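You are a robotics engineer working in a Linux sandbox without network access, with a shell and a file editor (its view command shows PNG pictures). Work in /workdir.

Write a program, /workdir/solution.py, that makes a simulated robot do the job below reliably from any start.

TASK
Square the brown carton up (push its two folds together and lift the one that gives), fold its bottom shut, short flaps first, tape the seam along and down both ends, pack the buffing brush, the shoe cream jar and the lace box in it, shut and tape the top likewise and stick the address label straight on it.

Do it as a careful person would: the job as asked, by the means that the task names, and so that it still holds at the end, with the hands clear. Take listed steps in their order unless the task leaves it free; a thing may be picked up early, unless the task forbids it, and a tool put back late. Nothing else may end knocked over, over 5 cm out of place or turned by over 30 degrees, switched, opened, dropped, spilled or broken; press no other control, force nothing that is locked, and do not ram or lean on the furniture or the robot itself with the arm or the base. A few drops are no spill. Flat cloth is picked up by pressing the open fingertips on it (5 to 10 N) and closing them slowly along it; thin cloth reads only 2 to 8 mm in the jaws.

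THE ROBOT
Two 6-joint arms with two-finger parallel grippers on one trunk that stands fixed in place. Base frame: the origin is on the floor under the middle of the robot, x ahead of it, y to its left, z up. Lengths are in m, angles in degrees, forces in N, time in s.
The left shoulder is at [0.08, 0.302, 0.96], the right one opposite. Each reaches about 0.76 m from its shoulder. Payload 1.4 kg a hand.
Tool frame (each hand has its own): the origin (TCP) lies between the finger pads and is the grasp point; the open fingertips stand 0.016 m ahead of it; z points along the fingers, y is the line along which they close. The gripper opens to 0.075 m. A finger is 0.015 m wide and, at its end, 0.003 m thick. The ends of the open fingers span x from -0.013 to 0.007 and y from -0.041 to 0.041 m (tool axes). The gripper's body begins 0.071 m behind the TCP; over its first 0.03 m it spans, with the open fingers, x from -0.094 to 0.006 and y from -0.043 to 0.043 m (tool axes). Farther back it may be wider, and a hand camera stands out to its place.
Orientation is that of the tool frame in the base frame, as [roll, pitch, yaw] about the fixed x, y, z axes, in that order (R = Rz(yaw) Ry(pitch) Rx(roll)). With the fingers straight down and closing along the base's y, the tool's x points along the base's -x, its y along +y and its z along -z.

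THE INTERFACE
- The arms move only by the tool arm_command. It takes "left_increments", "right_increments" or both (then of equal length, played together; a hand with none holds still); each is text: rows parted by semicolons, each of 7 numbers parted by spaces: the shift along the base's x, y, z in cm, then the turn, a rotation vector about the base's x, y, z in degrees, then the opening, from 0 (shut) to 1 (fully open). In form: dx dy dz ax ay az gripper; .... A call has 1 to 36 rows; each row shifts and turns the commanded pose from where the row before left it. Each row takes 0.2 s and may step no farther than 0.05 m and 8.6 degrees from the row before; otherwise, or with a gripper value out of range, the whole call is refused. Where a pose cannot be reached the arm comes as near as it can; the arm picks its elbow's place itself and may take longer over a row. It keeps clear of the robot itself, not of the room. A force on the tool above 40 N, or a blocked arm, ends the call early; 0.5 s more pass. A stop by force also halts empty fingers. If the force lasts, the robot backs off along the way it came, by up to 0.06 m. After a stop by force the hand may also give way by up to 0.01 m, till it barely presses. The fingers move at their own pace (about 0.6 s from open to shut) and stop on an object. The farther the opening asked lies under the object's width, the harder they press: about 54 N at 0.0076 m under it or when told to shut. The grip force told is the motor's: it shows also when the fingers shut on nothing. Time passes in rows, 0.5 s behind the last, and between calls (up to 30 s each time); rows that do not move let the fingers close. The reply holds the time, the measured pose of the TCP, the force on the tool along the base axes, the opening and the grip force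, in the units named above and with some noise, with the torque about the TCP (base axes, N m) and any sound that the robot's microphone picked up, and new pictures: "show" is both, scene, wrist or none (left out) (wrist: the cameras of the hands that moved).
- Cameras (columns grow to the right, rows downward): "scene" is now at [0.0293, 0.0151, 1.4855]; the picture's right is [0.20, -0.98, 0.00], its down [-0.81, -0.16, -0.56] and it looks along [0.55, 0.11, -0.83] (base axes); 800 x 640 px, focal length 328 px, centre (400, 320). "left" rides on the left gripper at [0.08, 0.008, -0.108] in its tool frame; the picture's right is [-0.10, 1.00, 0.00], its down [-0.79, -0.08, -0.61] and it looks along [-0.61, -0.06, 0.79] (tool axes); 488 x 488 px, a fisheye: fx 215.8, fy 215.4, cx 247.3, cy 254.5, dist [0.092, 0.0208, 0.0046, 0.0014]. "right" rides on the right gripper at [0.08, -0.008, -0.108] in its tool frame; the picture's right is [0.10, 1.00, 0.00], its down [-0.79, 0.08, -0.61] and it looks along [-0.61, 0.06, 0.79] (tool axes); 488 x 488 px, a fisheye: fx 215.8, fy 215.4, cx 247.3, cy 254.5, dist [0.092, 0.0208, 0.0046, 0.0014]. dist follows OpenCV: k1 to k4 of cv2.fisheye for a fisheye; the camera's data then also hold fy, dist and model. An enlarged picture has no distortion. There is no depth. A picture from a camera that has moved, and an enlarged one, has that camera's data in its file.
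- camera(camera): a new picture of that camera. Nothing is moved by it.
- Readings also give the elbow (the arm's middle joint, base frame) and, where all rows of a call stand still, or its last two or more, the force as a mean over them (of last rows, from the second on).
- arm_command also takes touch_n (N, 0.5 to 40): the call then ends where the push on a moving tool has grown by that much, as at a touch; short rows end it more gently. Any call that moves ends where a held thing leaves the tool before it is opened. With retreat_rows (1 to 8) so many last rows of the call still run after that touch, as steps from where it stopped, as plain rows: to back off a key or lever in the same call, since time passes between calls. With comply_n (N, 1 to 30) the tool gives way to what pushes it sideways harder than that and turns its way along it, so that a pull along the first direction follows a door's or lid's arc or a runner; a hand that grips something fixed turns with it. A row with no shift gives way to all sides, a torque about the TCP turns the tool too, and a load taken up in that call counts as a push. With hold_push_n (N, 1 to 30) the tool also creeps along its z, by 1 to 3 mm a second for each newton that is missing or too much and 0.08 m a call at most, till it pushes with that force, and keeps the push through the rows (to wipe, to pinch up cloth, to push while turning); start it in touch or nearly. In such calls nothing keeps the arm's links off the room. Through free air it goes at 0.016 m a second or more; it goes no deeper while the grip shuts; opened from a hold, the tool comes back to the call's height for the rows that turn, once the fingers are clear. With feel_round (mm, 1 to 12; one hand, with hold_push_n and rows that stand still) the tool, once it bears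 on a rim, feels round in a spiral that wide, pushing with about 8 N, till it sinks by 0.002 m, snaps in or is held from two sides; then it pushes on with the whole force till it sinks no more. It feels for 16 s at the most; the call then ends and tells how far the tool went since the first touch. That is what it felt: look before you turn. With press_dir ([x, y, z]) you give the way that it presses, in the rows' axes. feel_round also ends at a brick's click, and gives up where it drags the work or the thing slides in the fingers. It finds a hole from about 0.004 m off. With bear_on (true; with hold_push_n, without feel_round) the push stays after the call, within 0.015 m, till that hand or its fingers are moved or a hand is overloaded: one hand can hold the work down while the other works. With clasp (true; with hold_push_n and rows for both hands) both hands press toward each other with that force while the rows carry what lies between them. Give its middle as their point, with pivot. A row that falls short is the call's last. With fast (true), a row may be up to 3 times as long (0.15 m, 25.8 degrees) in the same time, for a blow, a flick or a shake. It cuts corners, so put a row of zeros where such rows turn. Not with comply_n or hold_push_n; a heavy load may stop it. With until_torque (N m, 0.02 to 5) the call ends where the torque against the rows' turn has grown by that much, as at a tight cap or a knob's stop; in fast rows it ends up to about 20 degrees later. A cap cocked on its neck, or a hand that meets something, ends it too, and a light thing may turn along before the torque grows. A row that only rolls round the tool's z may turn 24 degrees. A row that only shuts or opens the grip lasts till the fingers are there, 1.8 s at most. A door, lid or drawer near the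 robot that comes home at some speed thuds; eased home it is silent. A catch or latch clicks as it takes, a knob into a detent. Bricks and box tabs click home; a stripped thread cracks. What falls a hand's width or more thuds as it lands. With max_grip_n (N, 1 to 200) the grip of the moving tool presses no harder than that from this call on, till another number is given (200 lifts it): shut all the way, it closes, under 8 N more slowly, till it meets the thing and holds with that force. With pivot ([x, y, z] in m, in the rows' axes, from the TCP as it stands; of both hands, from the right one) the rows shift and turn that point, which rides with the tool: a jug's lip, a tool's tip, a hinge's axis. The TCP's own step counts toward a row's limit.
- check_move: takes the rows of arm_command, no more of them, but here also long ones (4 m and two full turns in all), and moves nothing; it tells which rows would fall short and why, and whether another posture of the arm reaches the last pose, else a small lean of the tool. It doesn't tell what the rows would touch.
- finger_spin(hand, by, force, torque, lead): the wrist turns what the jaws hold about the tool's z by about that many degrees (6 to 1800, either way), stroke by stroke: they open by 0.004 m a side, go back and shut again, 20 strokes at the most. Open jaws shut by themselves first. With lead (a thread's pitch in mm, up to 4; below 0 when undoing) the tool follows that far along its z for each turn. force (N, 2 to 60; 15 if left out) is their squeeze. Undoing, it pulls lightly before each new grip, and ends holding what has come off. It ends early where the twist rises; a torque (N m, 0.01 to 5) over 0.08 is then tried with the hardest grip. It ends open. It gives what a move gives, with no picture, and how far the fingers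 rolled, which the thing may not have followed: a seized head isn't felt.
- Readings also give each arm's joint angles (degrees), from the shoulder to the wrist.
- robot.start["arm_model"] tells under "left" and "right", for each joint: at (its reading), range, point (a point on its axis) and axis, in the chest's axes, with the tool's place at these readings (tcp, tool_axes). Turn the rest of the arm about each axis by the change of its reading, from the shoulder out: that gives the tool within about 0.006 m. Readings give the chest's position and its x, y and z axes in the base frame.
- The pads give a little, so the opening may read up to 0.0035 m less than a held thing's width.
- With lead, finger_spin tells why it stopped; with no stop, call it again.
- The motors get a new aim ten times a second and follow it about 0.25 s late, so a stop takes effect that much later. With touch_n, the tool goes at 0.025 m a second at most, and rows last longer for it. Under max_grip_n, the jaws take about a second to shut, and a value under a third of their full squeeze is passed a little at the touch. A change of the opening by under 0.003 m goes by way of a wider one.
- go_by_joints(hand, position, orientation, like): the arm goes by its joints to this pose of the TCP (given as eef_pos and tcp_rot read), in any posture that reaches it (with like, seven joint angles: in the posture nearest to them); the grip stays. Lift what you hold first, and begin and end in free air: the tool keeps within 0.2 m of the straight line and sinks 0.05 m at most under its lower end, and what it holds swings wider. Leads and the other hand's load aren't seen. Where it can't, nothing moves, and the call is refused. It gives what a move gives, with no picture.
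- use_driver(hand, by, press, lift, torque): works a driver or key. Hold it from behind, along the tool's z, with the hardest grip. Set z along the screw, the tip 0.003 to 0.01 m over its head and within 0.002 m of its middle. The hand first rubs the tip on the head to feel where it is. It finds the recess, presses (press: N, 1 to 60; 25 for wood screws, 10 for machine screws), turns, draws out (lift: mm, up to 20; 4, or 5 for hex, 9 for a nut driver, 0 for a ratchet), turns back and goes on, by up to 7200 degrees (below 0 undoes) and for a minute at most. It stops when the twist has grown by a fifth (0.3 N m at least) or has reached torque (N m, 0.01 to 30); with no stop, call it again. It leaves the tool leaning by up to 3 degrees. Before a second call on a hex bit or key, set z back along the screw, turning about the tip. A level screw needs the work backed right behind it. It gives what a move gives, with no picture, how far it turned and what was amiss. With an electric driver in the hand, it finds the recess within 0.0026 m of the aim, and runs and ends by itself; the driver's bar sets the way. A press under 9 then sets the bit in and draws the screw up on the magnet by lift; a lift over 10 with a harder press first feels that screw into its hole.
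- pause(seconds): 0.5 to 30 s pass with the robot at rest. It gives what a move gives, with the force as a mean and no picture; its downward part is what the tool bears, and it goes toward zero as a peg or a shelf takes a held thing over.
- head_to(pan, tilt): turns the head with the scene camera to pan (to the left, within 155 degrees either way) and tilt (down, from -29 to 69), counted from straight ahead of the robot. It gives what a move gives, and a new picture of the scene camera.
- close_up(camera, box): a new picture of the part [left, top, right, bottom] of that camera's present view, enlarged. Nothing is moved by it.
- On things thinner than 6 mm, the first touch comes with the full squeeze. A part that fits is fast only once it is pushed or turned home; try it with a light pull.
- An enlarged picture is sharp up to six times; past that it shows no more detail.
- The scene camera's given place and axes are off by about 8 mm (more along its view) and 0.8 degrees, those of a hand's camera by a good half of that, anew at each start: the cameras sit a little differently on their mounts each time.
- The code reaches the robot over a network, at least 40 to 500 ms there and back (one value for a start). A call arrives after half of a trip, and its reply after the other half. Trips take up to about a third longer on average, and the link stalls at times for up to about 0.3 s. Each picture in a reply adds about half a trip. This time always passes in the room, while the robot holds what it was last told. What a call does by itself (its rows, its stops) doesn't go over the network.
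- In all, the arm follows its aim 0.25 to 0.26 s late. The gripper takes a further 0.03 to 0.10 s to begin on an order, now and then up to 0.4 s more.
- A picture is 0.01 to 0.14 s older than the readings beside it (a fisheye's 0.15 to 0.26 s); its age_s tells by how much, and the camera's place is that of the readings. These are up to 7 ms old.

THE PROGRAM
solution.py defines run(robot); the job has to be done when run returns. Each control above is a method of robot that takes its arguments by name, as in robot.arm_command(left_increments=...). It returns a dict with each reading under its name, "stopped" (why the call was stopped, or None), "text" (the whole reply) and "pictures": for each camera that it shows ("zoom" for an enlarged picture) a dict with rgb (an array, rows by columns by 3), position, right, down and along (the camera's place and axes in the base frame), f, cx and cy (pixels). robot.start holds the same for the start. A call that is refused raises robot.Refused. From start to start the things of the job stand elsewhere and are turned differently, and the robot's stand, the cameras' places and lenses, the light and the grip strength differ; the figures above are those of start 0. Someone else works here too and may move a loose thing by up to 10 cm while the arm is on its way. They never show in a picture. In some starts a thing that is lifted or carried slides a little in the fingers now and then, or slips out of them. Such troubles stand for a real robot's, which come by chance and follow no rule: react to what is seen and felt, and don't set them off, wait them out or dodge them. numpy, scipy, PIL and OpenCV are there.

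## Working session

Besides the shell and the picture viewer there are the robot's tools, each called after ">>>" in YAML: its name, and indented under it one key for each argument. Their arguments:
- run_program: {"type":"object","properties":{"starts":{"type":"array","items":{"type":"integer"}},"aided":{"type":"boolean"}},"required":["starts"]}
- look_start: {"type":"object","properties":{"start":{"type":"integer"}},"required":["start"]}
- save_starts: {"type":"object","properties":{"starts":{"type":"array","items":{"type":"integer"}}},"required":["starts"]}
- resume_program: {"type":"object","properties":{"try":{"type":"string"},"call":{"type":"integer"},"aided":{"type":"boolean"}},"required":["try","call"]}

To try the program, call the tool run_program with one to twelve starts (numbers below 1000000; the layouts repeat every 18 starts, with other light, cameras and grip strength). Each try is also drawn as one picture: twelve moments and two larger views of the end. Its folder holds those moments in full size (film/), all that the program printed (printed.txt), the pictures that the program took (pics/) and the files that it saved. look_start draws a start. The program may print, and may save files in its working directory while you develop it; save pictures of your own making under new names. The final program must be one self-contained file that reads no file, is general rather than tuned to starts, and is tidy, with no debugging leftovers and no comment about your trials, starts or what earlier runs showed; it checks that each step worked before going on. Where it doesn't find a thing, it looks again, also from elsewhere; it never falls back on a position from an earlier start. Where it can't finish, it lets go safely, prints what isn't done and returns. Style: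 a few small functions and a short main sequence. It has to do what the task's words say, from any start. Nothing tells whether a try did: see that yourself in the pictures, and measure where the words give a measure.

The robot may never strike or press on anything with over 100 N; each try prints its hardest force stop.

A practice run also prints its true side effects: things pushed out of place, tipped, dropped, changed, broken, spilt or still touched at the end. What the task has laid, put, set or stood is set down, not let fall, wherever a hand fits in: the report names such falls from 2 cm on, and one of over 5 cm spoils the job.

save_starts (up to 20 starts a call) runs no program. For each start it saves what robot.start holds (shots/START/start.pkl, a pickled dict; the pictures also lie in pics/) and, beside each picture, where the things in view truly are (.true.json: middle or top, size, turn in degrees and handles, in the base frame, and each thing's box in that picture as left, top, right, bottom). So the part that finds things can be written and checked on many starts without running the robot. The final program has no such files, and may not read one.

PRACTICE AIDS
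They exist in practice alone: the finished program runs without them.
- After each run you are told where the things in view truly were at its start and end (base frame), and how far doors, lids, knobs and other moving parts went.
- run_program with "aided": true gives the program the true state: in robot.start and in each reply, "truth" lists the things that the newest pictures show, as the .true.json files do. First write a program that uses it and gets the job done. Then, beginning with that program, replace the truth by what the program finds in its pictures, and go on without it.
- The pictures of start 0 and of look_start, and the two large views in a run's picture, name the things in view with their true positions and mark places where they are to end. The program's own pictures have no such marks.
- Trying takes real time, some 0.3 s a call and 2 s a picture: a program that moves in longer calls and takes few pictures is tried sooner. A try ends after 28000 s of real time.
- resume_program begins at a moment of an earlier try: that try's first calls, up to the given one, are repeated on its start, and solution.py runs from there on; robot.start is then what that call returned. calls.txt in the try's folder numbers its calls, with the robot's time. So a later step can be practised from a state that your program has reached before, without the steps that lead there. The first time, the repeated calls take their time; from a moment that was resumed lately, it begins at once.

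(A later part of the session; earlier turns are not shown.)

View /workdir/v/a.png

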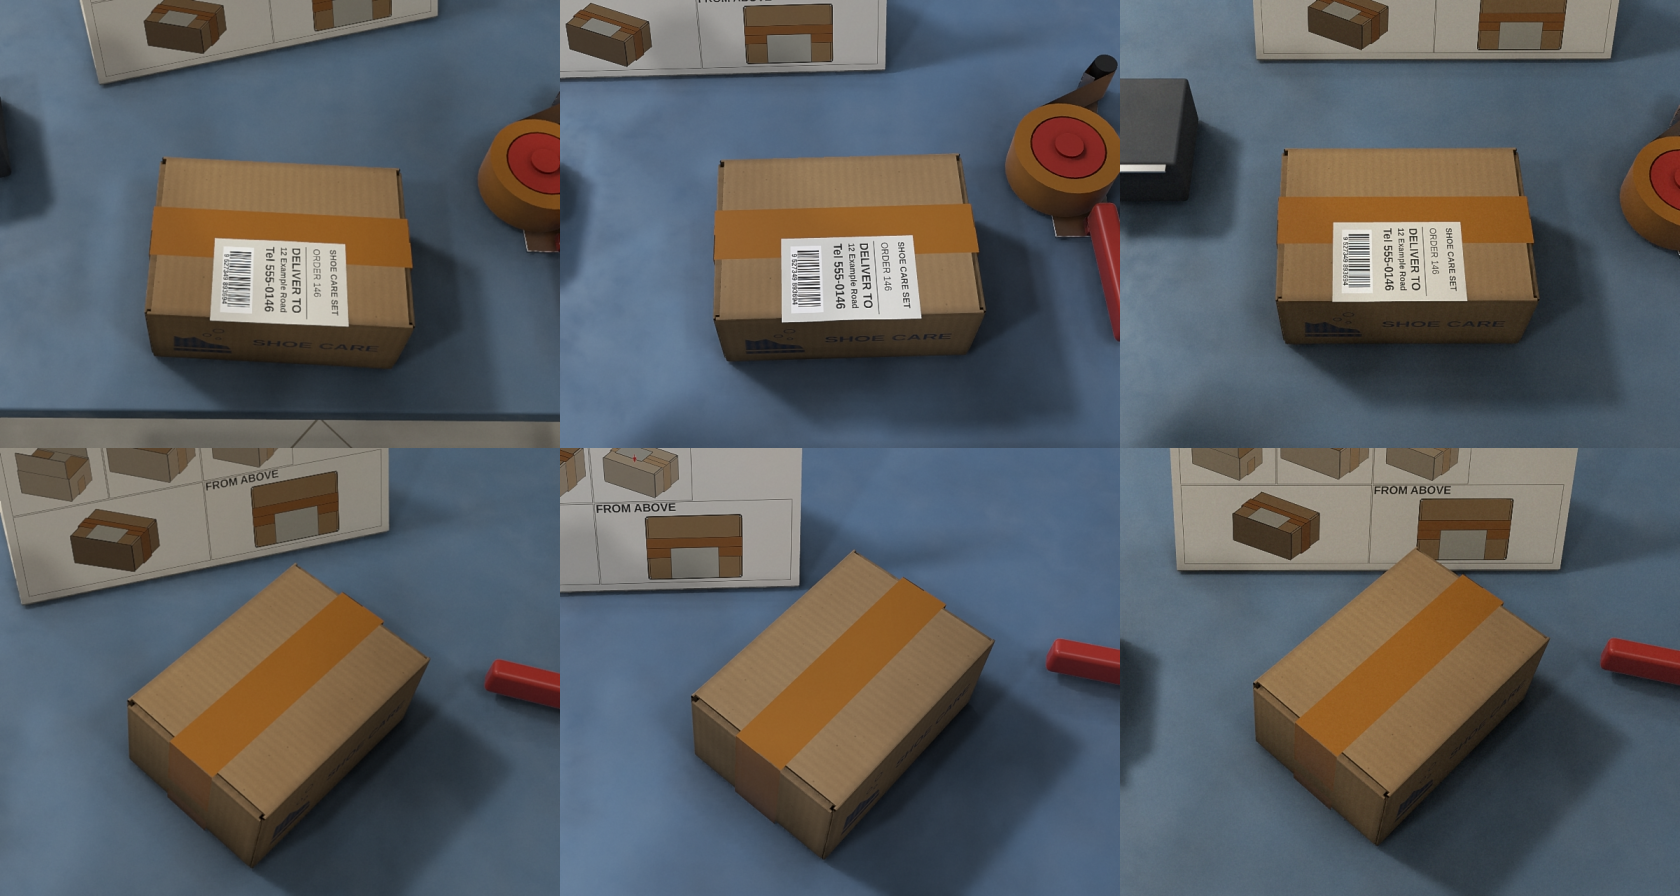

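```bash
cd /workdir && wc -l src/* && cat src/50_carton.py
```

```text
   95 src/00_geometry.py
  341 src/10_arms.py
  165 src/20_cameras.py
  221 src/30_find.py
  351 src/40_job.py
  370 src/50_carton.py
  221 src/60_tape.py
  101 src/70_main.py
 1865 total


# ---------------------------------------------------------------- squaring up and turning over

WALL_RISE = 0.15        # from the hinge of the flat carton's right wall to its fold
LEAVING = (1, 0.004, 0.013), (1, 0.04, 0.035)       # how far up and out the hands go after a tip


def see_flat(job):
    """The flat carton's place, with its printed panel on the right."""
    flat = job.find(FLAT)
    view = job.sight(flat.at(), 0.25).view
    band = np.array(list(product(np.linspace(-0.012, 0.012, 7), np.linspace(0.06, 0.16, 40), [0.012])))
    pixels = [np.int32(np.clip(view.project(flat.placed(band * (1, side, 1))), 0, vec(*view.size) - 1))
              for side in (-1, 1)]
    right, left = (np.subtract(*np.percentile(view.rgb[v, u, 0], (60, 10))) for u, v in map(np.transpose, pixels))
    return flat._replace(yaw=wrap(flat.yaw + 180 * (left > right)))


def drag_flat(job):
    """Brings the flat carton to its spot, in strokes of both hands."""
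    bot, goal = job.bot, job.flat_spot
    for _ in range(12):
        flat = see_flat(job)
        if flat.near(goal, 0.012, 4):
            return flat
        turn, move = np.clip(goal.yaw - flat.yaw, -25, 25), goal.at() - flat.at()
        middle = Place(min(flat.x, 0.47), flat.y, -turn / 2, 0.012)

        def pose(hand, t, up, press=0, pull=0):
            start = middle.at(y=0.1 * SIDE[hand])
            path = [flat.at() + move * s + rot(Z, turn * s) @ (start - flat.at()) for s in (0, t, 1)]
            return to(path[1] + Z * up, rot(Z, turn * (t - 0.5)) @ aim(-90 * SIDE[hand], 70), 1,
                      pull * unit(path[2] - path[0]) - Z * press, at=TIP)

        bot.travel(*(pose(hand, 0, 0.07) for hand in SIDE))
        bot.together(pose, (0, 0.01))
        bot.settle()
        bot.together(pose, (0, 0), (0, 0, 4), (0.1, 0, 4, 1.5), (1, 0, 4, 1.5), (1, 0), speed=0.06,
                     spin=20)
        bot.together(pose, (1, 0.07))
        bot.travel(READY, READY)
    raise Failed('the flat carton cannot be brought to its spot')


def lifting(carton, p, push=None):
    """The right hand's outer fingertip at p."""
    return to(p, carton.axes @ rot(X, 20) @ DOWN, 1, push, at=TIP, finger=-1)


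def take_folds(bot, carton, angle, height):
    """Sets a finger against each outer fold of the carton, whose right wall has risen so far.

    A flat carton gives easily only if the right fingertip is at the height of its upper layer.
    """
    left, right, along = bot.left, bot.right, carton.axes[:, 1]
    out = 0.122 + 0.075 * cos(angle) + 0.0036 * sin(angle)
    held = carton.at(-0.01, out)
    lifted = carton.at(-0.01, -out, max(WALL_RISE * sin(angle) - 0.008, 0))
    bot.travel(to(held + Z * 0.1, carton.axes @ HOLDING_FOLD, 0, at=TIP),
               lifting(carton, lifted + Z * 0.07))
    bot.go(to(held + Z * 0.025), to(lifted + Z * 0.02))
    bot.settle()
    bot.go(to(held - Z * 0.005), to(lifted - Z * 0.012 * (angle == 0)), speed=0.04)
    require(left.now()[2] < TABLE + 0.012, 'the left hand does not get down beside the carton')
    lifted[2] = right.now()[2] + height * (angle == 0)
    bot.go(to(left.now(), push=-Z * 6), to(lifted), speed=0.05)
    for _ in range(3):
        bot.settle('right', tries=3, within=0.0008)
        bot.go(right=to(lifted + along * 0.05), speed=0.03)
        if angle or norm(left.now() - right.now()) > 0.36:
            return
        lifted[2] -= 0.0015
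        bot.go(right=[to(lifted + Z * 0.005), to(lifted - Z * 0.002), to(lifted)], speed=0.05)
    raise Failed('the fingers do not catch the folds')


def crack(bot, along):
    """Pushes the two folds together and lifts the right one, which then gives."""
    left, right, start = bot.left, bot.right, bot.right.now()
    for force in (14, 24):
        bot.go(to(left.now(), push=-Z * 6 - along * 0.75 * force),
               to(right.now(), push=along * force))
        span = norm(left.now() - right.now())
        bot.go(right=to(right.now() + Z * 0.04 + along * 0.005), speed=0.03)
        if 0.32 < norm(left.now() - right.now()) < span - 0.004:
            return True
    bot.go(to(push=-Z * 6 - along * 6), to(start, push=along * 8), speed=0.05)
    return False


def swing(bot, carton):
    """Raises the lifted wall upright, and well beyond so that it stays."""
    left, right, along = bot.left, bot.right, carton.axes[:, 1]
    start = np.degrees(np.arcsin(min((right.now()[2] - TABLE - 0.0045) / WALL_RISE, 1)))

    def out(angle):
        return sin(angle) * Z - cos(angle) * along

    def arc(angle):
        inwards = np.interp(angle, (27, 40, 55, 70, 90), (14, 8, 6, 4, 2))
        return lifting(carton, hinge + WALL_RISE * out(angle),
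                       3 * out(angle + 90) - inwards * out(angle))

    hinge = right.now() - WALL_RISE * out(start)
    bot.go(to(push=-Z * 6 - along * 8), arc(start), speed=0.05)
    bot.go(to(push=-Z * 6 - along * 4), [arc(angle) for angle in np.linspace(start, 90, 7)[1:]],
           speed=0.06)
    bot.go(right=to(right.p - Z * 0.024, push=along * 1.5 - Z * 4), speed=0.04)
    bot.go([to(left.now() + along * 0.02 + Z * 0.06, push=FREE), to(left.now() + along * 0.1 + Z * 0.19)],
           speed=0.1)
    top = right.now()
    beyond = [to(top + WALL_RISE * (out(angle) - Z) - along * back, push=-Z * 3) for angle, back in (
        (105, 0), (120, 0), (130, 0.025), (145, 0.06), (130, 0.06), (115, 0.06), (100, 0.06))]
    bot.go(right=beyond[:4], speed=0.06)
    bot.go(right=beyond[4:], speed=0.06)
    bot.go(right=to(right.p + Z * 0.05 - along * 0.03, push=FREE), speed=0.06)
    bot.go(right=to(right.p - along * 0.1))


def square_up(job):
    bot = job.bot
    bot.travel(READY, READY)
    angle = 90 + job.see_carton()[1][0] if job.carton else 0
    if angle < 10:
        angle, job.carton = 0, drag_flat(job)
    take_folds(bot, job.carton, angle, job.fold_height)
    if angle < 20 and not crack(bot, job.carton.axes[:, 1]):
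        job.fold_height += 0.0015
        raise Failed('the carton does not open')
    swing(bot, job.carton)
    bot.travel(READY, READY)
    job.carton = Place(*job.carton.at(y=0.05 * cos(angle))[:2], job.carton.yaw)
    require(abs(job.see_carton()[1][0]) < 14, 'the carton does not stay square')
    del job.places[FLAT]


def tipping(job, goal):
    """The least room for the hands when they tip the carton to the goal, and their poses.

    The lower fingertips lead, so that the carton's weight turns it the same way as the hands.
    """
    start, turns = job.carton._replace(z=0), job.turns

    def pose(hand, t, up=0, out=0, clasp=0, down=0, style=None):
        s, place, angle = SIDE[hand], start.towards(goal, t), 90 * (turns + t)
        dip, inwards = style or best[hand][1]
        R, z = place.axes @ rot(Y, 90 * t), rot(Z, -s * inwards) @ X
        height = abs(cos(angle)) * HALF_WIDTH + max(sin(angle) * OPEN_END, -sin(angle) * SHUT_END)
        return to(place.at(z=height + up) + R @ vec(-0.01 * turns, s * (HALF_LENGTH + out), 0),
                  R @ rot(Y, dip) @ frame(z, np.cross(z, s * Z)) @ rot(Z, -3 * s), 0.9,
                  -s * clasp * R[:, 1] - Z * down, at=TIP)

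    marks = (0, 0.04, 0.05), (0,), (0.4, 0.018), (0.7, 0.018), (1, 0.018), *LEAVING
    best = {hand: max((job.ease(hand, [pose(hand, *mark, style=style) for mark in marks]), style)
                      for style in product(range(15, 55, 5), (35, 45, 55))) for hand in SIDE}
    return min(best.values())[0], pose, goal


def see_tipped(job, goal):
    """Finds out if the carton has turned: its outline is much the same then, but lies elsewhere."""
    seen, before = [], job.turns
    for job.turns, job.folds in ((before, job.folds), (before + 1, [0, 0, 0, 0])):
        job.carton = goal._replace(z=HINGES[job.turns])
        with suppress(Failed):
            job.see_carton()
            seen.append((norm(goal.own(job.carton.at())[:2]), job.turns, job.carton, job.folds))
    require(seen, 'the carton does not look as it should')
    _, job.turns, job.carton, job.folds = min(seen)
    require(job.turns > before, 'the carton has not turned')


def tip_over(job, turns):
    """Clasps the carton by its ends and tips it away from the robot by a quarter turn."""
    bot, spot = job.bot, job.turning_spot
    job.see_carton()
    if job.turns == turns:
        return
    if tipping(job, spot)[0] < 2:
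        slide(job, spot._replace(x=spot.x + 0.02))
    _, pose, goal = max((tipping(job, spot._replace(y=spot.y - aside, yaw=yaw))
                         for aside, yaw in product((0, 0.012), (0, -5))), key=lambda t: min(t[0], 6))
    bot.travel(*(pose(hand, 0, 0.04, 0.05) for hand in SIDE))
    bot.together(pose, (0, 0, 0.025))
    bot.settle()
    bot.together(pose, (0,), (0, 0, 0, 10), speed=0.04)
    require(abs(norm(bot.left.now() - bot.right.now()) - 2 * HALF_LENGTH) < 0.025,
            'the hands do not have the carton between them')
    with tolerance(job):
        bot.together(pose, *((t, 0.018, 0, 10) for t in np.linspace(0, 1, 10)), speed=0.1, spin=30)
        bot.together(pose, (1, -0.003, 0, 10), (1, -0.003, 0, 10, 2), speed=0.04)
        bot.together(pose, (1,), *LEAVING, speed=0.06)
        bot.travel(READY, READY)
    see_tipped(job, goal)


def slide(job, goal):
    """Clasps the lying or shut carton by its ends and slides it to the goal."""
    bot = job.bot
    job.see_carton()
    start, goal = job.carton, goal._replace(z=job.carton.z)
    x, z = (-0.05, -0.05) if job.turns % 2 else (0, 0.07)

    def pose(hand, t, out=0, clasp=0, back=0, style=None):
        s, place = SIDE[hand], start.towards(goal, t)
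        inwards, dip = style or styles[hand]
        R = place.axes @ aim(-s * inwards, dip)
        return to(place.at(x, s * (HALF_LENGTH + out), z) - R[:, 2] * back, R, 0,
                  -s * clasp * place.axes[:, 1], at=TIP)

    marks = (0, 0.02, 0, 0.08), (0,), (0.5,), (1,), (1, 0.02, 0, 0.08)
    styles = {hand: max(product((30, 40, 50, 60), repeat=2), key=lambda style: job.ease(
        hand, [pose(hand, *mark, style=style) for mark in marks])) for hand in SIDE}
    bot.together(pose, (0, 0.02, 0, 0.08), (0, 0.02))
    bot.settle()
    bot.together(pose, (0,), (0, 0, 5), speed=0.04)
    bot.together(pose, *((t, 0, 5) for t in np.linspace(0, 1, 5)), speed=0.08, spin=20)
    job.carton = goal
    bot.together(pose, (1,), (1, 0.02), (1, 0.02, 0, 0.08), speed=0.1)
    bot.travel(READY, READY)
    job.see_carton()
    require(job.carton.near(goal, 0.03, 10), 'the carton has not come along')


# ---------------------------------------------------------------- folding the flaps

TAPING_SPOT = Place(0.45, -0.11, 42)
RIGHT_AWAY = vec(0.35, -0.33, 1)
NEAR, FAR = -1, 1


def on_short_flap(lid, hand, fold, press=0, down=0, off=0, radius=0.052):
    """The hand's shut fingertips on the short flap of its side, which is folded in so far."""
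    s = SIDE[hand]
    up, out = vec(0, -s * sin(fold), cos(fold)), vec(0, s * cos(fold), sin(fold))
    dip = np.interp(fold, (0, 60, 120), (35, 55, 72))
    return to(lid.placed(vec(0, s * SHORT_HINGE, -0.004) + up * radius + out * (0.005 + off)),
              lid.axes @ aim(-90 * s, dip), 0, -press * lid.axes @ out - Z * down, at=TIP)


def on_long_flap(lid, flap, fold, radius, along, off=0):
    return lid.placed(X * flap * LONG_HINGE + rot(Y, -flap * fold) @ vec(flap * (0.004 + off), along, radius))


def pinching(lid, hand, flap, fold=0, back=0, grip=None, push=FREE):
    """The hand's fingers either side of a long flap, near the end on that hand's side."""
    R = lid.axes @ rot(Y, -flap * fold) @ aim(-90 * SIDE[hand], 47)
    p = on_long_flap(lid, flap, fold, 0.058, 0.068 * SIDE[hand], -0.004)
    return to(p - R[:, 2] * back, R, grip, push, at=TCP)


def crease_short_flap(job, hand):
    """Folds a short flap in for the first time, while the other hand backs the carton."""
    job.see_carton()
    bot, lid, s = job.bot, job.carton, SIDE[hand]

    def pose(who, fold, press=0, down=0, off=0):
        if who == hand:
            return on_short_flap(lid, hand, fold, press, down, off)
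        return to(lid.at(0, -s * (SHORT_HINGE + 0.004 + off), -0.03), lid.axes @ aim(90 * s, 48), 0,
                  s * press * max(cos(fold), 0) * lid.axes[:, 1], at=TIP)

    bot.together(pose, (0, 0, 0, 0.04), (0, 0, 0, 0.012), spin=70)
    bot.settle()
    bot.together(pose, (0,), (5, 5.5, 2), (15, 5.5, 2), (30, 3, 2.5), (45, 2, 2), (60, 1, 2),
                 (75, 0, 2), (90, 0, 2), (100, 0, 2), speed=0.05)
    require(norm(bot.arms[hand].lag()) < 0.025, f'the {hand} short flap does not fold')
    bot.together(pose, (90,), (70,), (50,), (30, 0, 0, 0.04), speed=0.12)
    job.folds[2 + (s > 0)] = 60


def set_short_flap(job, hand):
    """Bends a short flap deep into the carton and holds it there, so that it then stays level."""
    job.see_carton()
    bot, lid, helper = job.bot, job.carton, OTHER[hand]
    outwards = SIDE[hand] * lid.axes[:, 1]

    def pose(who, fold, press=0, radius=0.052, off=0):
        if who == hand:
            return on_short_flap(lid, hand, fold, press, 0, off, radius)
        return pinching(lid, helper, NEAR, push=outwards * press * cos(fold) - Z * 2)

    bot.go(**{hand: [pose(hand, 30, off=0.06), pose(hand, 45, off=0.01)],
              helper: [pinching(lid, helper, NEAR, 0, 0.08, 0.45), pinching(lid, helper, NEAR)]},
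           spin=70)
    bot.settle()
    bot.move(helper, to(grip=0))
    bot.together(pose, (60, 1), (75, 2), (90, 2), (105, 2), (120, 2), (132, 2, 0.055),
                 (141, 3, 0.057), speed=0.05)
    require(norm(bot.arms[hand].lag()) < 0.025, f'the {hand} short flap does not bend in')
    bot.pause(25)
    bot.together(pose, (130,), (110,), (90,), (60,), (40, 0, 0.052, 0.04), speed=0.12)
    bot.move(helper, to(grip=0.45, push=FREE))
    bot.move(helper, pinching(lid, helper, NEAR, 0, 0.09))
    job.folds[2 + (hand == 'left')] = 85


def take_long_flap(job, flap):
    bot, lid, fold = job.bot, job.carton, job.folds[flap == FAR]
    bot.go([pinching(lid, 'left', flap, fold, 0.08, 0.45), pinching(lid, 'left', flap, fold)],
           spin=70)
    bot.settle('left')
    bot.go(to(grip=0))


def crease_long_flap(job, flap, down):
    """Bends the long flap that the left hand pinches inwards, and lets it go."""
    bot, lid = job.bot, job.carton
    bot.go([pinching(lid, 'left', flap, fold, push=-Z * down) for fold in (0, 15, 30, 42)], spin=20)
    bot.go(pinching(lid, 'left', flap, 21), spin=30)
    bot.go(to(grip=0.4))
    bot.go(pinching(lid, 'left', flap, 21, 0.08), speed=0.1)
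    job.folds[flap == FAR] = 19
    job.see_carton()


def bring_to_taping(job):
    """Draws the carton by its near long flap to where it is taped, and creases that flap."""
    bot = job.bot
    job.see_carton()
    start, goal = job.carton, TAPING_SPOT._replace(z=job.carton.z)
    bot.go(right=to(RIGHT_AWAY, aim(20, 60), 0, at=TIP), spin=70)
    take_long_flap(job, NEAR)
    bot.go([pinching(start.towards(goal, t), 'left', NEAR) for t in (0.33, 0.66, 1)], speed=0.08,
           spin=20)
    bot.settle('left')
    job.carton = goal
    crease_long_flap(job, NEAR, 7)
    require(job.carton.near(goal, 0.025, 10), 'the carton has not come along')


def shut_long_flaps(job):
    """Presses both long flaps down; the left hand then keeps them shut."""
    bot, folds, fresh = job.bot, (30, 45, 60, 75, 90), job.folds[1] == 0

    def need(fold):
        return np.interp(fold, (18, 45, 60, 90), (0, 5, 6.3, 8)) * (1 if fresh else fold / 90)

    def pressing(fold, press=0, off=0, back=0):
        lid = job.carton
        return to(on_long_flap(lid, NEAR, fold, 0.058, -0.08 - back, off), lid.axes @ aim(0, 55), 0,
                  lid.axes @ rot(Y, fold) @ X * press, at=TIP)

    def hooking(fold, press=0, off=0, along=0.045):
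        lid = job.carton
        return to(on_long_flap(lid, FAR, fold, 0.06, along, off), lid.axes @ aim(-90, 52), 0.44,
                  -lid.axes @ rot(Y, -fold) @ X * press, at=TIP, finger=1)

    job.see_carton()
    if fresh:
        take_long_flap(job, FAR)
    elif not job.carton.near(TAPING_SPOT, 0.03, 10):
        slide(job, TAPING_SPOT)
    bot.go(right=[to(RIGHT_AWAY, aim(20, 60), 0, at=TIP), pressing(15, 0, 0.04, 0.08),
                  pressing(15, 0, 0.012)], spin=70)
    bot.settle('right')
    backing = [to(push=-job.carton.axes[:, 0] * 0.7 * need(fold) * cos(fold)) for fold in folds]
    job.folds[0] = 90
    bot.go(backing if fresh else None,
           [*(pressing(fold, need(fold)) for fold in folds), pressing(90, 11)], speed=0.05)
    require(job.carton.own(bot.right.now())[2] < 0.02, 'the near long flap does not shut')
    if fresh:
        crease_long_flap(job, FAR, 4)
    bot.go([hooking(15, 0, 0.012, 0.15), hooking(15, 0, 0.012)], spin=70)
    bot.settle('left')
    job.folds = [90] * 4
    bot.go([hooking(fold, need(fold)) for fold in folds], speed=0.05)
    bot.go(to(at=TIP, push=-Z * 14))
    require(job.carton.own(bot.left.now())[2] < 0.02, 'the far long flap does not shut')
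    bot.go(right=[pressing(90), pressing(90, 0, 0.08), to(RIGHT_AWAY, DOWN, 1, at=TCP)], spin=70)
```

```bash
cd /workdir && cat src/40_job.py src/70_main.py
```

```text
# ---------------------------------------------------------------- the state of the job

HOLDING_FOLD = rot(X, -28) @ DOWN       # the left tool's axes in the flat carton's


class Job:
    """The robot, and what it knows of the table and the things on it."""

    def __init__(self, robot):
        self.places, self.homes, self.held = {}, {}, {}
        self.bot = Bot(robot, self.places)
        self.blue = None
        self.front = self.right_edge = self.left_edge = None
        self.gun_stand = self.flat_spot = self.turning_spot = None
        self.carton = None          # at the height of its upper hinges, if it stands
        self.turns = 0              # how many quarter turns it has been tipped
        self.folds = [0, 0, 0, 0]
        self.fold_height = 0.0105   # where to push against the flat carton

    def sight(self, point, radius):
        return Sight(self.bot.look(point, radius), self.blue)

    def free_hands(self):
        return [hand for hand, arm in self.bot.arms.items()
                if hand not in self.held and not arm.push.any()]

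    def whole_table(self):
        """A sight of all the table, with the free hands out of the way."""
        free = self.free_hands()
        for posture in (READY, ASIDE):
            self.bot.travel(**{hand: posture for hand in free})
        sight = self.sight(vec(0.45, 0, TABLE), 0.62)
        self.bot.travel(**{hand: READY for hand in free})
        return sight

    def find(self, thing, last=None):
        """Looks for a thing where it was, then all over the table, and then from the hands."""
        last = last or self.places.get(thing)
        place = last and self.sight(last.at(), 0.25).locate(thing, last)
        place = place or self.whole_table().locate(thing)
        for hand in self.free_hands():
            place = place or Sight(self.bot.look_from(hand)).locate(thing)
        require(place, f'the {thing.name} is not to be found')
        self.places[thing] = place
        return place

    def carton_parts(self, x):
        if self.turns % 2:
            parts = standing(self.carton.z, *x[3:])
        else:
            parts = lying(SHUT_END if self.turns else OPEN_END, x[3])
        return [Place(*x[:3]).placed(part) for part in parts]

    def see_carton(self):
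        """Finds the carton anew. Gives the sight, and how far it leans or its flaps are folded."""
        sprung = [[*np.minimum(self.folds[:2], SPRUNG), *self.folds[2:]]] * (max(self.folds) == 90)
        guesses = {0: ([0], [-45], [-80]), 2: ([0],)}.get(self.turns, [*sprung, self.folds])
        starts = [(*self.carton[:2], self.carton.yaw + turn, *angles)
                  for angles in guesses for turn in (0, -25, 25)]
        steps = (0.012, 0.012, 4, *(4 * (vec(*guesses[0]) < 60)))
        spread = (0.1, 0.1, 30, *((6,) * 4 if self.turns % 2 else (40,)))
        for radius in (0.2, 0.32):
            sight = self.sight(self.carton._replace(z=0.09).at(), radius)
            x = sight.fit('carton', self.carton_parts, starts, steps, spread)
            parts = self.carton_parts(x)
            if (sight.share('carton', parts) > 0.35 and sight.share('table', parts) < 0.05
                    and sight.spill('carton', parts) < 0.25 and self.carton.near(Place(*x[:3]), 0.15, 60)):
                self.carton = Place(*x[:3], self.carton.z)
                return sight, x[3:]
        raise Failed('the carton does not look as it should')

    def ease(self, hand, waypoints, but=None):
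        """The least room at the waypoints: for the joints in degrees, for the hand in 2 mm."""
        least, others = 30, {thing: at for thing, at in self.places.items() if thing is not but}
        for w in waypoints:
            p = w['p'] - w['R'] @ w.get('at', TCP)
            least = min(least, margin(hand, p, w['R']))
            if least > 0:
                balls = hand_balls(hand, p, w['R'], w.get('grip', 1))
                gap = min(clearance(balls, others), *(balls[:, 2] - balls[:, 3] - TABLE + 0.015))
                least = min(least, np.logaddexp(0, 500 * gap))
        return least


def survey(job):
    """Calibrates the robot and finds all things."""
    job.places.clear()
    bot = job.bot = Bot(job.bot.robot, job.places)
    points = calibrate(bot)
    job.blue = table_blue(bot.overview)
    flat = job.sight(vec(0.45, 0, TABLE), 0.45).locate(FLAT)
    require(flat, 'the flat carton is not to be found')
    own = flat.own(points) - Z * FLAT.bulk[0][:, 2].max()
    on_flat = (abs(own) < (0.12, 0.18, 0.025)).all(1)
    if on_flat.sum() > 10:
        rise = -np.median(own[on_flat, 2])
        correct(bot, dict(scene=np.r_[bot.overview.axes[2] * rise, 0, 0, 0],
                          **{hand: np.r_[np.zeros(14), rise] for hand in SIDE}))
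    sight = job.sight(vec(0.45, 0, TABLE), 0.62)
    job.front, job.right_edge, job.left_edge = sight.table_edges()
    for thing in (FLAT, GUN, JAR, BRUSH, LACES, LABEL):
        job.find(thing, sight.locate(thing))
    plan(job)
    bot.travel(READY, READY)


def plan(job):
    """Picks the spots where the gun waits, the carton is squared up and it is turned over."""
    x = max(0.36, job.front + 0.10)
    job.gun_stand = Place(0.495, max(job.right_edge + 0.075, -0.48), -105)
    job.turning_spot = Place(x, -0.045, 0)

    def gap(flat):
        p = flat.at(-0.01, 0.21, 0.002) - flat.axes @ HOLDING_FOLD @ TIP
        edge = [(*flat.at(along, 0.185), 0) for along in np.linspace(-0.127, 0.127, 9)]
        balls = np.vstack([hand_balls('left', p, flat.axes @ HOLDING_FOLD, 0), edge])
        return min(clearance(balls, {LABEL: job.places[LABEL]}), 0.012)

    spots = product((0, 4, 8, 12), (-0.05, -0.065, -0.08, -0.095), (0.375, 0.36))
    job.flat_spot = max((Place(max(x, ahead), max(y, job.gun_stand.y + 0.385), yaw)
                         for yaw, y, ahead in spots), key=gap)


# ---------------------------------------------------------------- picking and placing

# The tool's place and axes in the thing's axes, the thing's width there, its weight and the squeeze.
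Grasp = namedtuple('Grasp', 'hand p R width weight squeeze')
HOVER = 0.095


def holding(grasp, place, up=0, grip=None):
    return to(place.placed(grasp.p) + Z * up, place.axes @ grasp.R, grip, at=TCP)


def opened(grasp, room=0.026):
    return min((grasp.width + room) / OPENING, 1)


def easiest(job, thing, grasps, *places):
    """The grasp that leaves most room at these places, and how much."""
    rated = [(job.ease(g.hand, [holding(g, place, up, opened(g)) for place in places
                                for up in (0, HOVER)], but=thing), g) for g in grasps]
    return max(rated, key=lambda pair: min(pair[0], 12))[::-1]


def look_down(job, hand, thing):
    """Where the camera of the hand that hovers over a thing sees it, if it does."""
    job.bot.settle(hand)
    job.bot.pause(0.5)
    return Sight(job.bot.look_from(hand)).locate(thing, job.places[thing])


def hover(job, thing, grasps, goals):
    """Brings an open hand over a thing that may be moved meanwhile. Gives the grasp and the place."""
    bot, confirmed = job.bot, False
    for _ in range(5):
        expected = job.places[thing]
        grasp, ease = easiest(job, thing, grasps, expected, *goals)
        require(ease > 0.1, f'the {thing.name} is out of reach')
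        bot.travel(**{grasp.hand: holding(grasp, expected, HOVER, opened(grasp))})
        bot.move(grasp.hand, holding(grasp, expected, 0.06))
        place = look_down(job, grasp.hand, thing) or (confirmed and expected)
        if place:
            place = place._replace(yaw=expected.yaw + wrap(place.yaw - expected.yaw, thing.period))
            job.places[thing] = place
            if place.near(expected, 0.015, 10):
                return grasp, place
        bot.move(grasp.hand, holding(grasp, expected, HOVER))
        confirmed = not place and norm(job.find(thing).at() - expected.at()) < 0.015
    raise Failed(f'the {thing.name} does not stay where it is')


def take(job, thing, grasp, place):
    """Closes the hovering hand on a thing and lifts it."""
    bot, hand, arm = job.bot, grasp.hand, job.bot.arms[grasp.hand]
    bot.move(hand, holding(grasp, place, 0.045), holding(grasp, place), speed=0.08)
    bot.settle(hand)
    require(norm(arm.lag()) < 0.012, f'the hand cannot reach down to the {thing.name}')
    bot.move(hand, to(grip=0), max_grip_n=grasp.squeeze)
    bot.pause(0.6)
    require(abs(arm.gap - grasp.width) < 0.006, f'the {thing.name} is not between the fingers')
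    job.homes.setdefault(thing, place)
    job.held[hand] = thing, grasp
    arm.load = grasp.weight, grasp.R.T @ (vec(0.02 * (thing is GUN), 0, 0.025) - grasp.p)
    bot.move(hand, holding(grasp, place, HOVER), speed=0.1)
    check_hold(job, hand)


def pick(job, thing, grasps, *goals):
    """Takes a thing up from the table, by a grasp that also suits the places where it is to go."""
    for _ in range(4):
        grasp, place = hover(job, thing, grasps, goals)
        try:
            take(job, thing, grasp, place)
            return grasp
        except Failed as failure:
            print(f'Trouble: {failure}.')
            job.held.pop(grasp.hand, None)
            job.bot.arms[grasp.hand].load = None
            job.bot.arms[grasp.hand].rest()
            job.bot.move(grasp.hand, to(grip=opened(grasp)), max_grip_n=200)
            job.bot.move(grasp.hand, holding(grasp, place, HOVER))
            if 'reach' in str(failure):
                grasps = [other for other in grasps if other is not grasp] or grasps
    raise Failed(f'the {thing.name} cannot be picked up')


def check_hold(job, hand):
    thing, grasp = job.held[hand]
    require(job.bot.arms[hand].gap > grasp.width / 2, f'the {thing.name} has slipped out')


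def release(job, hand, room):
    grasp = job.held.pop(hand)[1]
    job.bot.arms[hand].load = None
    job.bot.move(hand, to(grip=opened(grasp, room), push=FREE))
    job.bot.move(hand, to(), max_grip_n=200)


def put(job, hand, place):
    """Sets the held thing down on the table."""
    bot, (thing, grasp) = job.bot, job.held[hand]
    bot.move(hand, holding(grasp, place, HOVER), holding(grasp, place, 0.02))
    bot.settle(hand)
    check_hold(job, hand)
    bot.arms[hand].load = None
    bot.move(hand, holding(grasp, place, -0.002), speed=0.04, max_grip_n=20)
    job.places[thing] = place
    release(job, hand, 0.026)
    bot.move(hand, holding(grasp, place, HOVER), speed=0.12)


def shift(job, thing, grasps, goal):
    put(job, pick(job, thing, grasps, goal).hand, goal)


def gun_grasp(way, tilt):
    """On the gun's handle, with the hand's camera towards the roll (1) or away from it (-1)."""
    return Grasp('right', vec(-0.047, -0.018, 0.027), frame(vec(sin(tilt), 0, -cos(tilt)), X * way),
                 0.022, 3.5, 200)


CARRYING, TAPING = [gun_grasp(-1, tilt) for tilt in (15, 30, 40)], gun_grasp(1, 10)


def slanted(hand, pitch, roll=0):
    """Tool axes that point down and close across the carton, leaning away from its walls."""
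    return rot(Y, -roll) @ rot(X, -SIDE[hand] * pitch) @ frame(-Z, Y * SIDE[hand])


# Where the hand lets go in the carton, how it leans, and where and how wide it holds the thing.
Berth = namedtuple('Berth', 'hand x y pitch roll along height width')
BERTHS = {BRUSH: Berth('left', 0.043, 0, 0, 22, 0, 0.021, 0.042),
          JAR: Berth('right', -0.008, 0.022, 12, 0, 0, 0.024, 0.05),
          LACES: Berth('left', -0.008, -0.035, 20, 0, 0.023, 0.021, 0.045)}


def grasps_of(thing, any_way=False):
    """The grasps that suit packing a thing, or all that will do for moving it."""
    b = BERTHS[thing]
    turns, alongs = (range(0, 360, 20), [0]) if thing is JAR else ((90, 270), (0, 0.03, -0.03))
    styles = product((0, 20, -20, 40, -40), alongs) if any_way else [(b.pitch, b.along)]
    return [Grasp(b.hand, rot(Z, turn) @ vec(0, along, b.height),
                  rot(Z, turn) @ slanted(b.hand, pitch), b.width, 0.7, 20)
            for pitch, along in styles for turn in turns]


def room_for(job, thing, spots):
    """How far a thing at each spot is from the work, the table's edges and the other things."""
    gun, stand = job.places[GUN], job.gun_stand
    holds = (CARRYING[0], stand), (TAPING, stand), (easiest(job, GUN, CARRYING, gun)[0], gun)
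    balls = np.vstack([hand_balls('right', at.placed(grasp.p), at.axes @ grasp.R, opened(grasp))
                       for grasp, at in holds if margin('right', at.placed(grasp.p), at.axes @ grasp.R) > 0])

    def room(spot):
        outline = spot.placed(thing.bulk[0])
        x, y = outline[:, :2].T
        gaps = [abs(y) - 0.29, distance(outline, stand, GUN.bulk), clearance(balls, {thing: spot})]
        if spot != job.places[thing]:
            gaps += [x - job.front, y - job.right_edge, job.left_edge - y]
            gaps += [distance(outline, at, other.bulk) for other, at in job.places.items()
                     if other is not thing]
        return min(map(np.min, gaps)) - 0.01

    return [room(spot) for spot in spots]


def handy(job, thing):
    return easiest(job, thing, grasps_of(thing), job.places[thing])[1] > 2


def set_aside(job, thing):
    """Moves a thing to the nearest spot that is out of the way and suits packing it."""
    here, grasps = job.places[thing], grasps_of(thing, any_way=True)
    eases = [easiest(job, thing, [grasp], here)[1] for grasp in grasps]
    best = [grasp for grasp, ease in zip(grasps, eases) if ease >= min(max(eases), 6)]
    turns = (0,) if thing is JAR else (-60, -30, 0, 30, 60, 90)
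    spots = [Place(x, y * SIDE[BERTHS[thing].hand], here.yaw + turn) for x, y, turn in product(
        np.arange(0.25, 0.6, 0.015), np.arange(0.33, 0.64, 0.015), turns)]
    rooms = room_for(job, thing, spots)
    order = np.minimum(rooms, 0.025) - [0.05 * norm(spot.at() - here.at()) for spot in spots]
    for i in np.argsort(-order):
        if rooms[i] > -0.008 and all(easiest(job, thing, some, spots[i])[1] > 6
                                     for some in (grasps_of(thing), best)):
            return shift(job, thing, grasps, spots[i])
    raise Failed(f'there is no free spot for the {thing.name}')


def make_room(job, thing):
    if room_for(job, thing, [job.places[thing]])[0] < 0 or not handy(job, thing):
        set_aside(job, thing)


def move_gun(job, goal):
    shift(job, GUN, CARRYING, goal)
    job.bot.travel(right=READY)
    require(job.find(GUN).near(goal, 0.025, 12), 'the tape gun is not where it was put')


def pack(job, thing):
    """Lays a thing on the floor of the upright carton."""
    bot, b = job.bot, BERTHS[thing]
    hand, arm = b.hand, bot.arms[b.hand]
    if not handy(job, thing):
        set_aside(job, thing)
    pick(job, thing, grasps_of(thing))
    job.see_carton()

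    def at(x, y, z, pitch, roll):
        return to(job.carton._replace(z=z).at(x, y), job.carton.axes @ slanted(hand, pitch, roll))

    floor = 0.0077 + b.height + 0.004 * (b.roll > 0)
    way = [at(-0.01, 0, 0.225, b.pitch + 18, 22),
           at(0.4 * b.x, 0.5 * b.y, 0.16, b.pitch + 6, 10 + 0.3 * b.roll),
           at(0.8 * b.x, b.y, 0.11, b.pitch, 0.7 * b.roll),
           at(b.x, b.y, floor + 0.02, b.pitch, b.roll)]
    beside = to(vec(0.36, 0.24 * SIDE[hand], 0.97), way[0]['R'])
    bot.travel(**{hand: beside})
    bot.move(hand, way[0])
    bot.settle(hand)
    check_hold(job, hand)
    bot.move(hand, *way[1:], speed=0.08)
    bot.settle(hand)
    bot.move(hand, at(b.x, b.y, floor - 0.003, b.pitch, b.roll), speed=0.04)
    require(arm.lag()[2] > -0.015, f'the {thing.name} does not get down to the floor')
    del job.places[thing]
    release(job, hand, 0.008)
    bot.move(hand, *way[::-1], beside, speed=0.1)
    bot.travel(**{hand: READY})


# ---------------------------------------------------------------- the whole job

def park_gun(job):
    move_gun(job, job.gun_stand)


def straighten(job):
    slide(job, job.turning_spot)


def put_gun_back(job):
    home = job.homes[GUN]
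    slide(job, job.turning_spot._replace(y=max(job.turning_spot.y, home.y + 0.24)))
    move_gun(job, home)


def shutting(end):
    """The steps that fold and tape one end of the carton."""
    return [*((f'fold the {hand} short flap of the {end}', step, hand)
              for step in (crease_short_flap, set_short_flap) for hand in SIDE),
            (f'fold the long flaps of the {end}', bring_to_taping),
            (f'tape the {end}', seal)]


STEPS = [('look over the table', survey),
         ('make room on the right', make_room, JAR),
         ('lay the tape gun ready', park_gun),
         *(('make room on the left', make_room, thing) for thing in (BRUSH, LACES)),
         ('square the carton up', square_up),
         ('stand it bottom up', tip_over, 1),
         *shutting('bottom'),
         ('turn it straight', straighten),
         ('lay it on its side', tip_over, 2),
         ('stand it upright', tip_over, 3),
         *((f'pack the {thing.name}', pack, thing) for thing in (BRUSH, JAR, LACES)),
         *shutting('top'),
         ('stick the label on', stick_label),
         ('put the tape gun back', put_gun_back)]


def back_off(job, hand):
    """Takes the push off a hand, frees it of what it pinches or has lost, and draws it back."""
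    bot, arm = job.bot, job.bot.arms[hand]
    arm.use(TCP)
    arm.rest()
    if hand in job.held and arm.gap < job.held[hand][1].width / 2:
        thing, arm.load = job.held.pop(hand)[0], None
        job.places[thing] = Place(*arm.p[:2], job.places[thing].yaw)
    bot.move(hand, to(grip=0 if hand in job.held else max(arm.grip, 0.4)))
    bot.move(hand, to(np.minimum(arm.p - arm.R[:, 2] * 0.04 + Z * 0.02, 1)), speed=0.08)
    if hand not in job.held:
        arm.reset()


def set_back(job, hand):
    if hand in job.held:
        thing, grasp = job.held[hand]
        job.bot.travel(**{hand: holding(grasp, job.places[thing], HOVER)})
        put(job, hand, job.places[thing])


def retire(job, hand):
    job.bot.travel(**{hand: READY})
    job.bot.arms[hand].reset()


def let_go(job):
    """Brings the hands clear and empty from wherever a step has broken off."""
    for move, hand in product((back_off, set_back, retire), ('right', 'left')):
        with suppress(Failed, job.bot.robot.Refused):
            move(job, hand)


@contextmanager
def tolerance(job):
    """Ends what is being done at a failure, with the hands let go."""
    try:
        yield
    except (Failed, job.bot.robot.Refused) as failure:
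        print(f'Trouble: {failure}.')
        let_go(job)


def carry_out(job, step, *details):
    """Tries a step a few times. Tells whether it worked."""
    for _ in range(4):
        with tolerance(job):
            step(job, *details)
            return True
    return False


def run(robot):
    job = Job(robot)
    for number, (_, *step) in enumerate(STEPS):
        if not carry_out(job, *step):
            print('Not done:', '; '.join(dict.fromkeys(name for name, *_ in STEPS[number:])))
            return
    print('The carton is packed, taped and labelled.')
```

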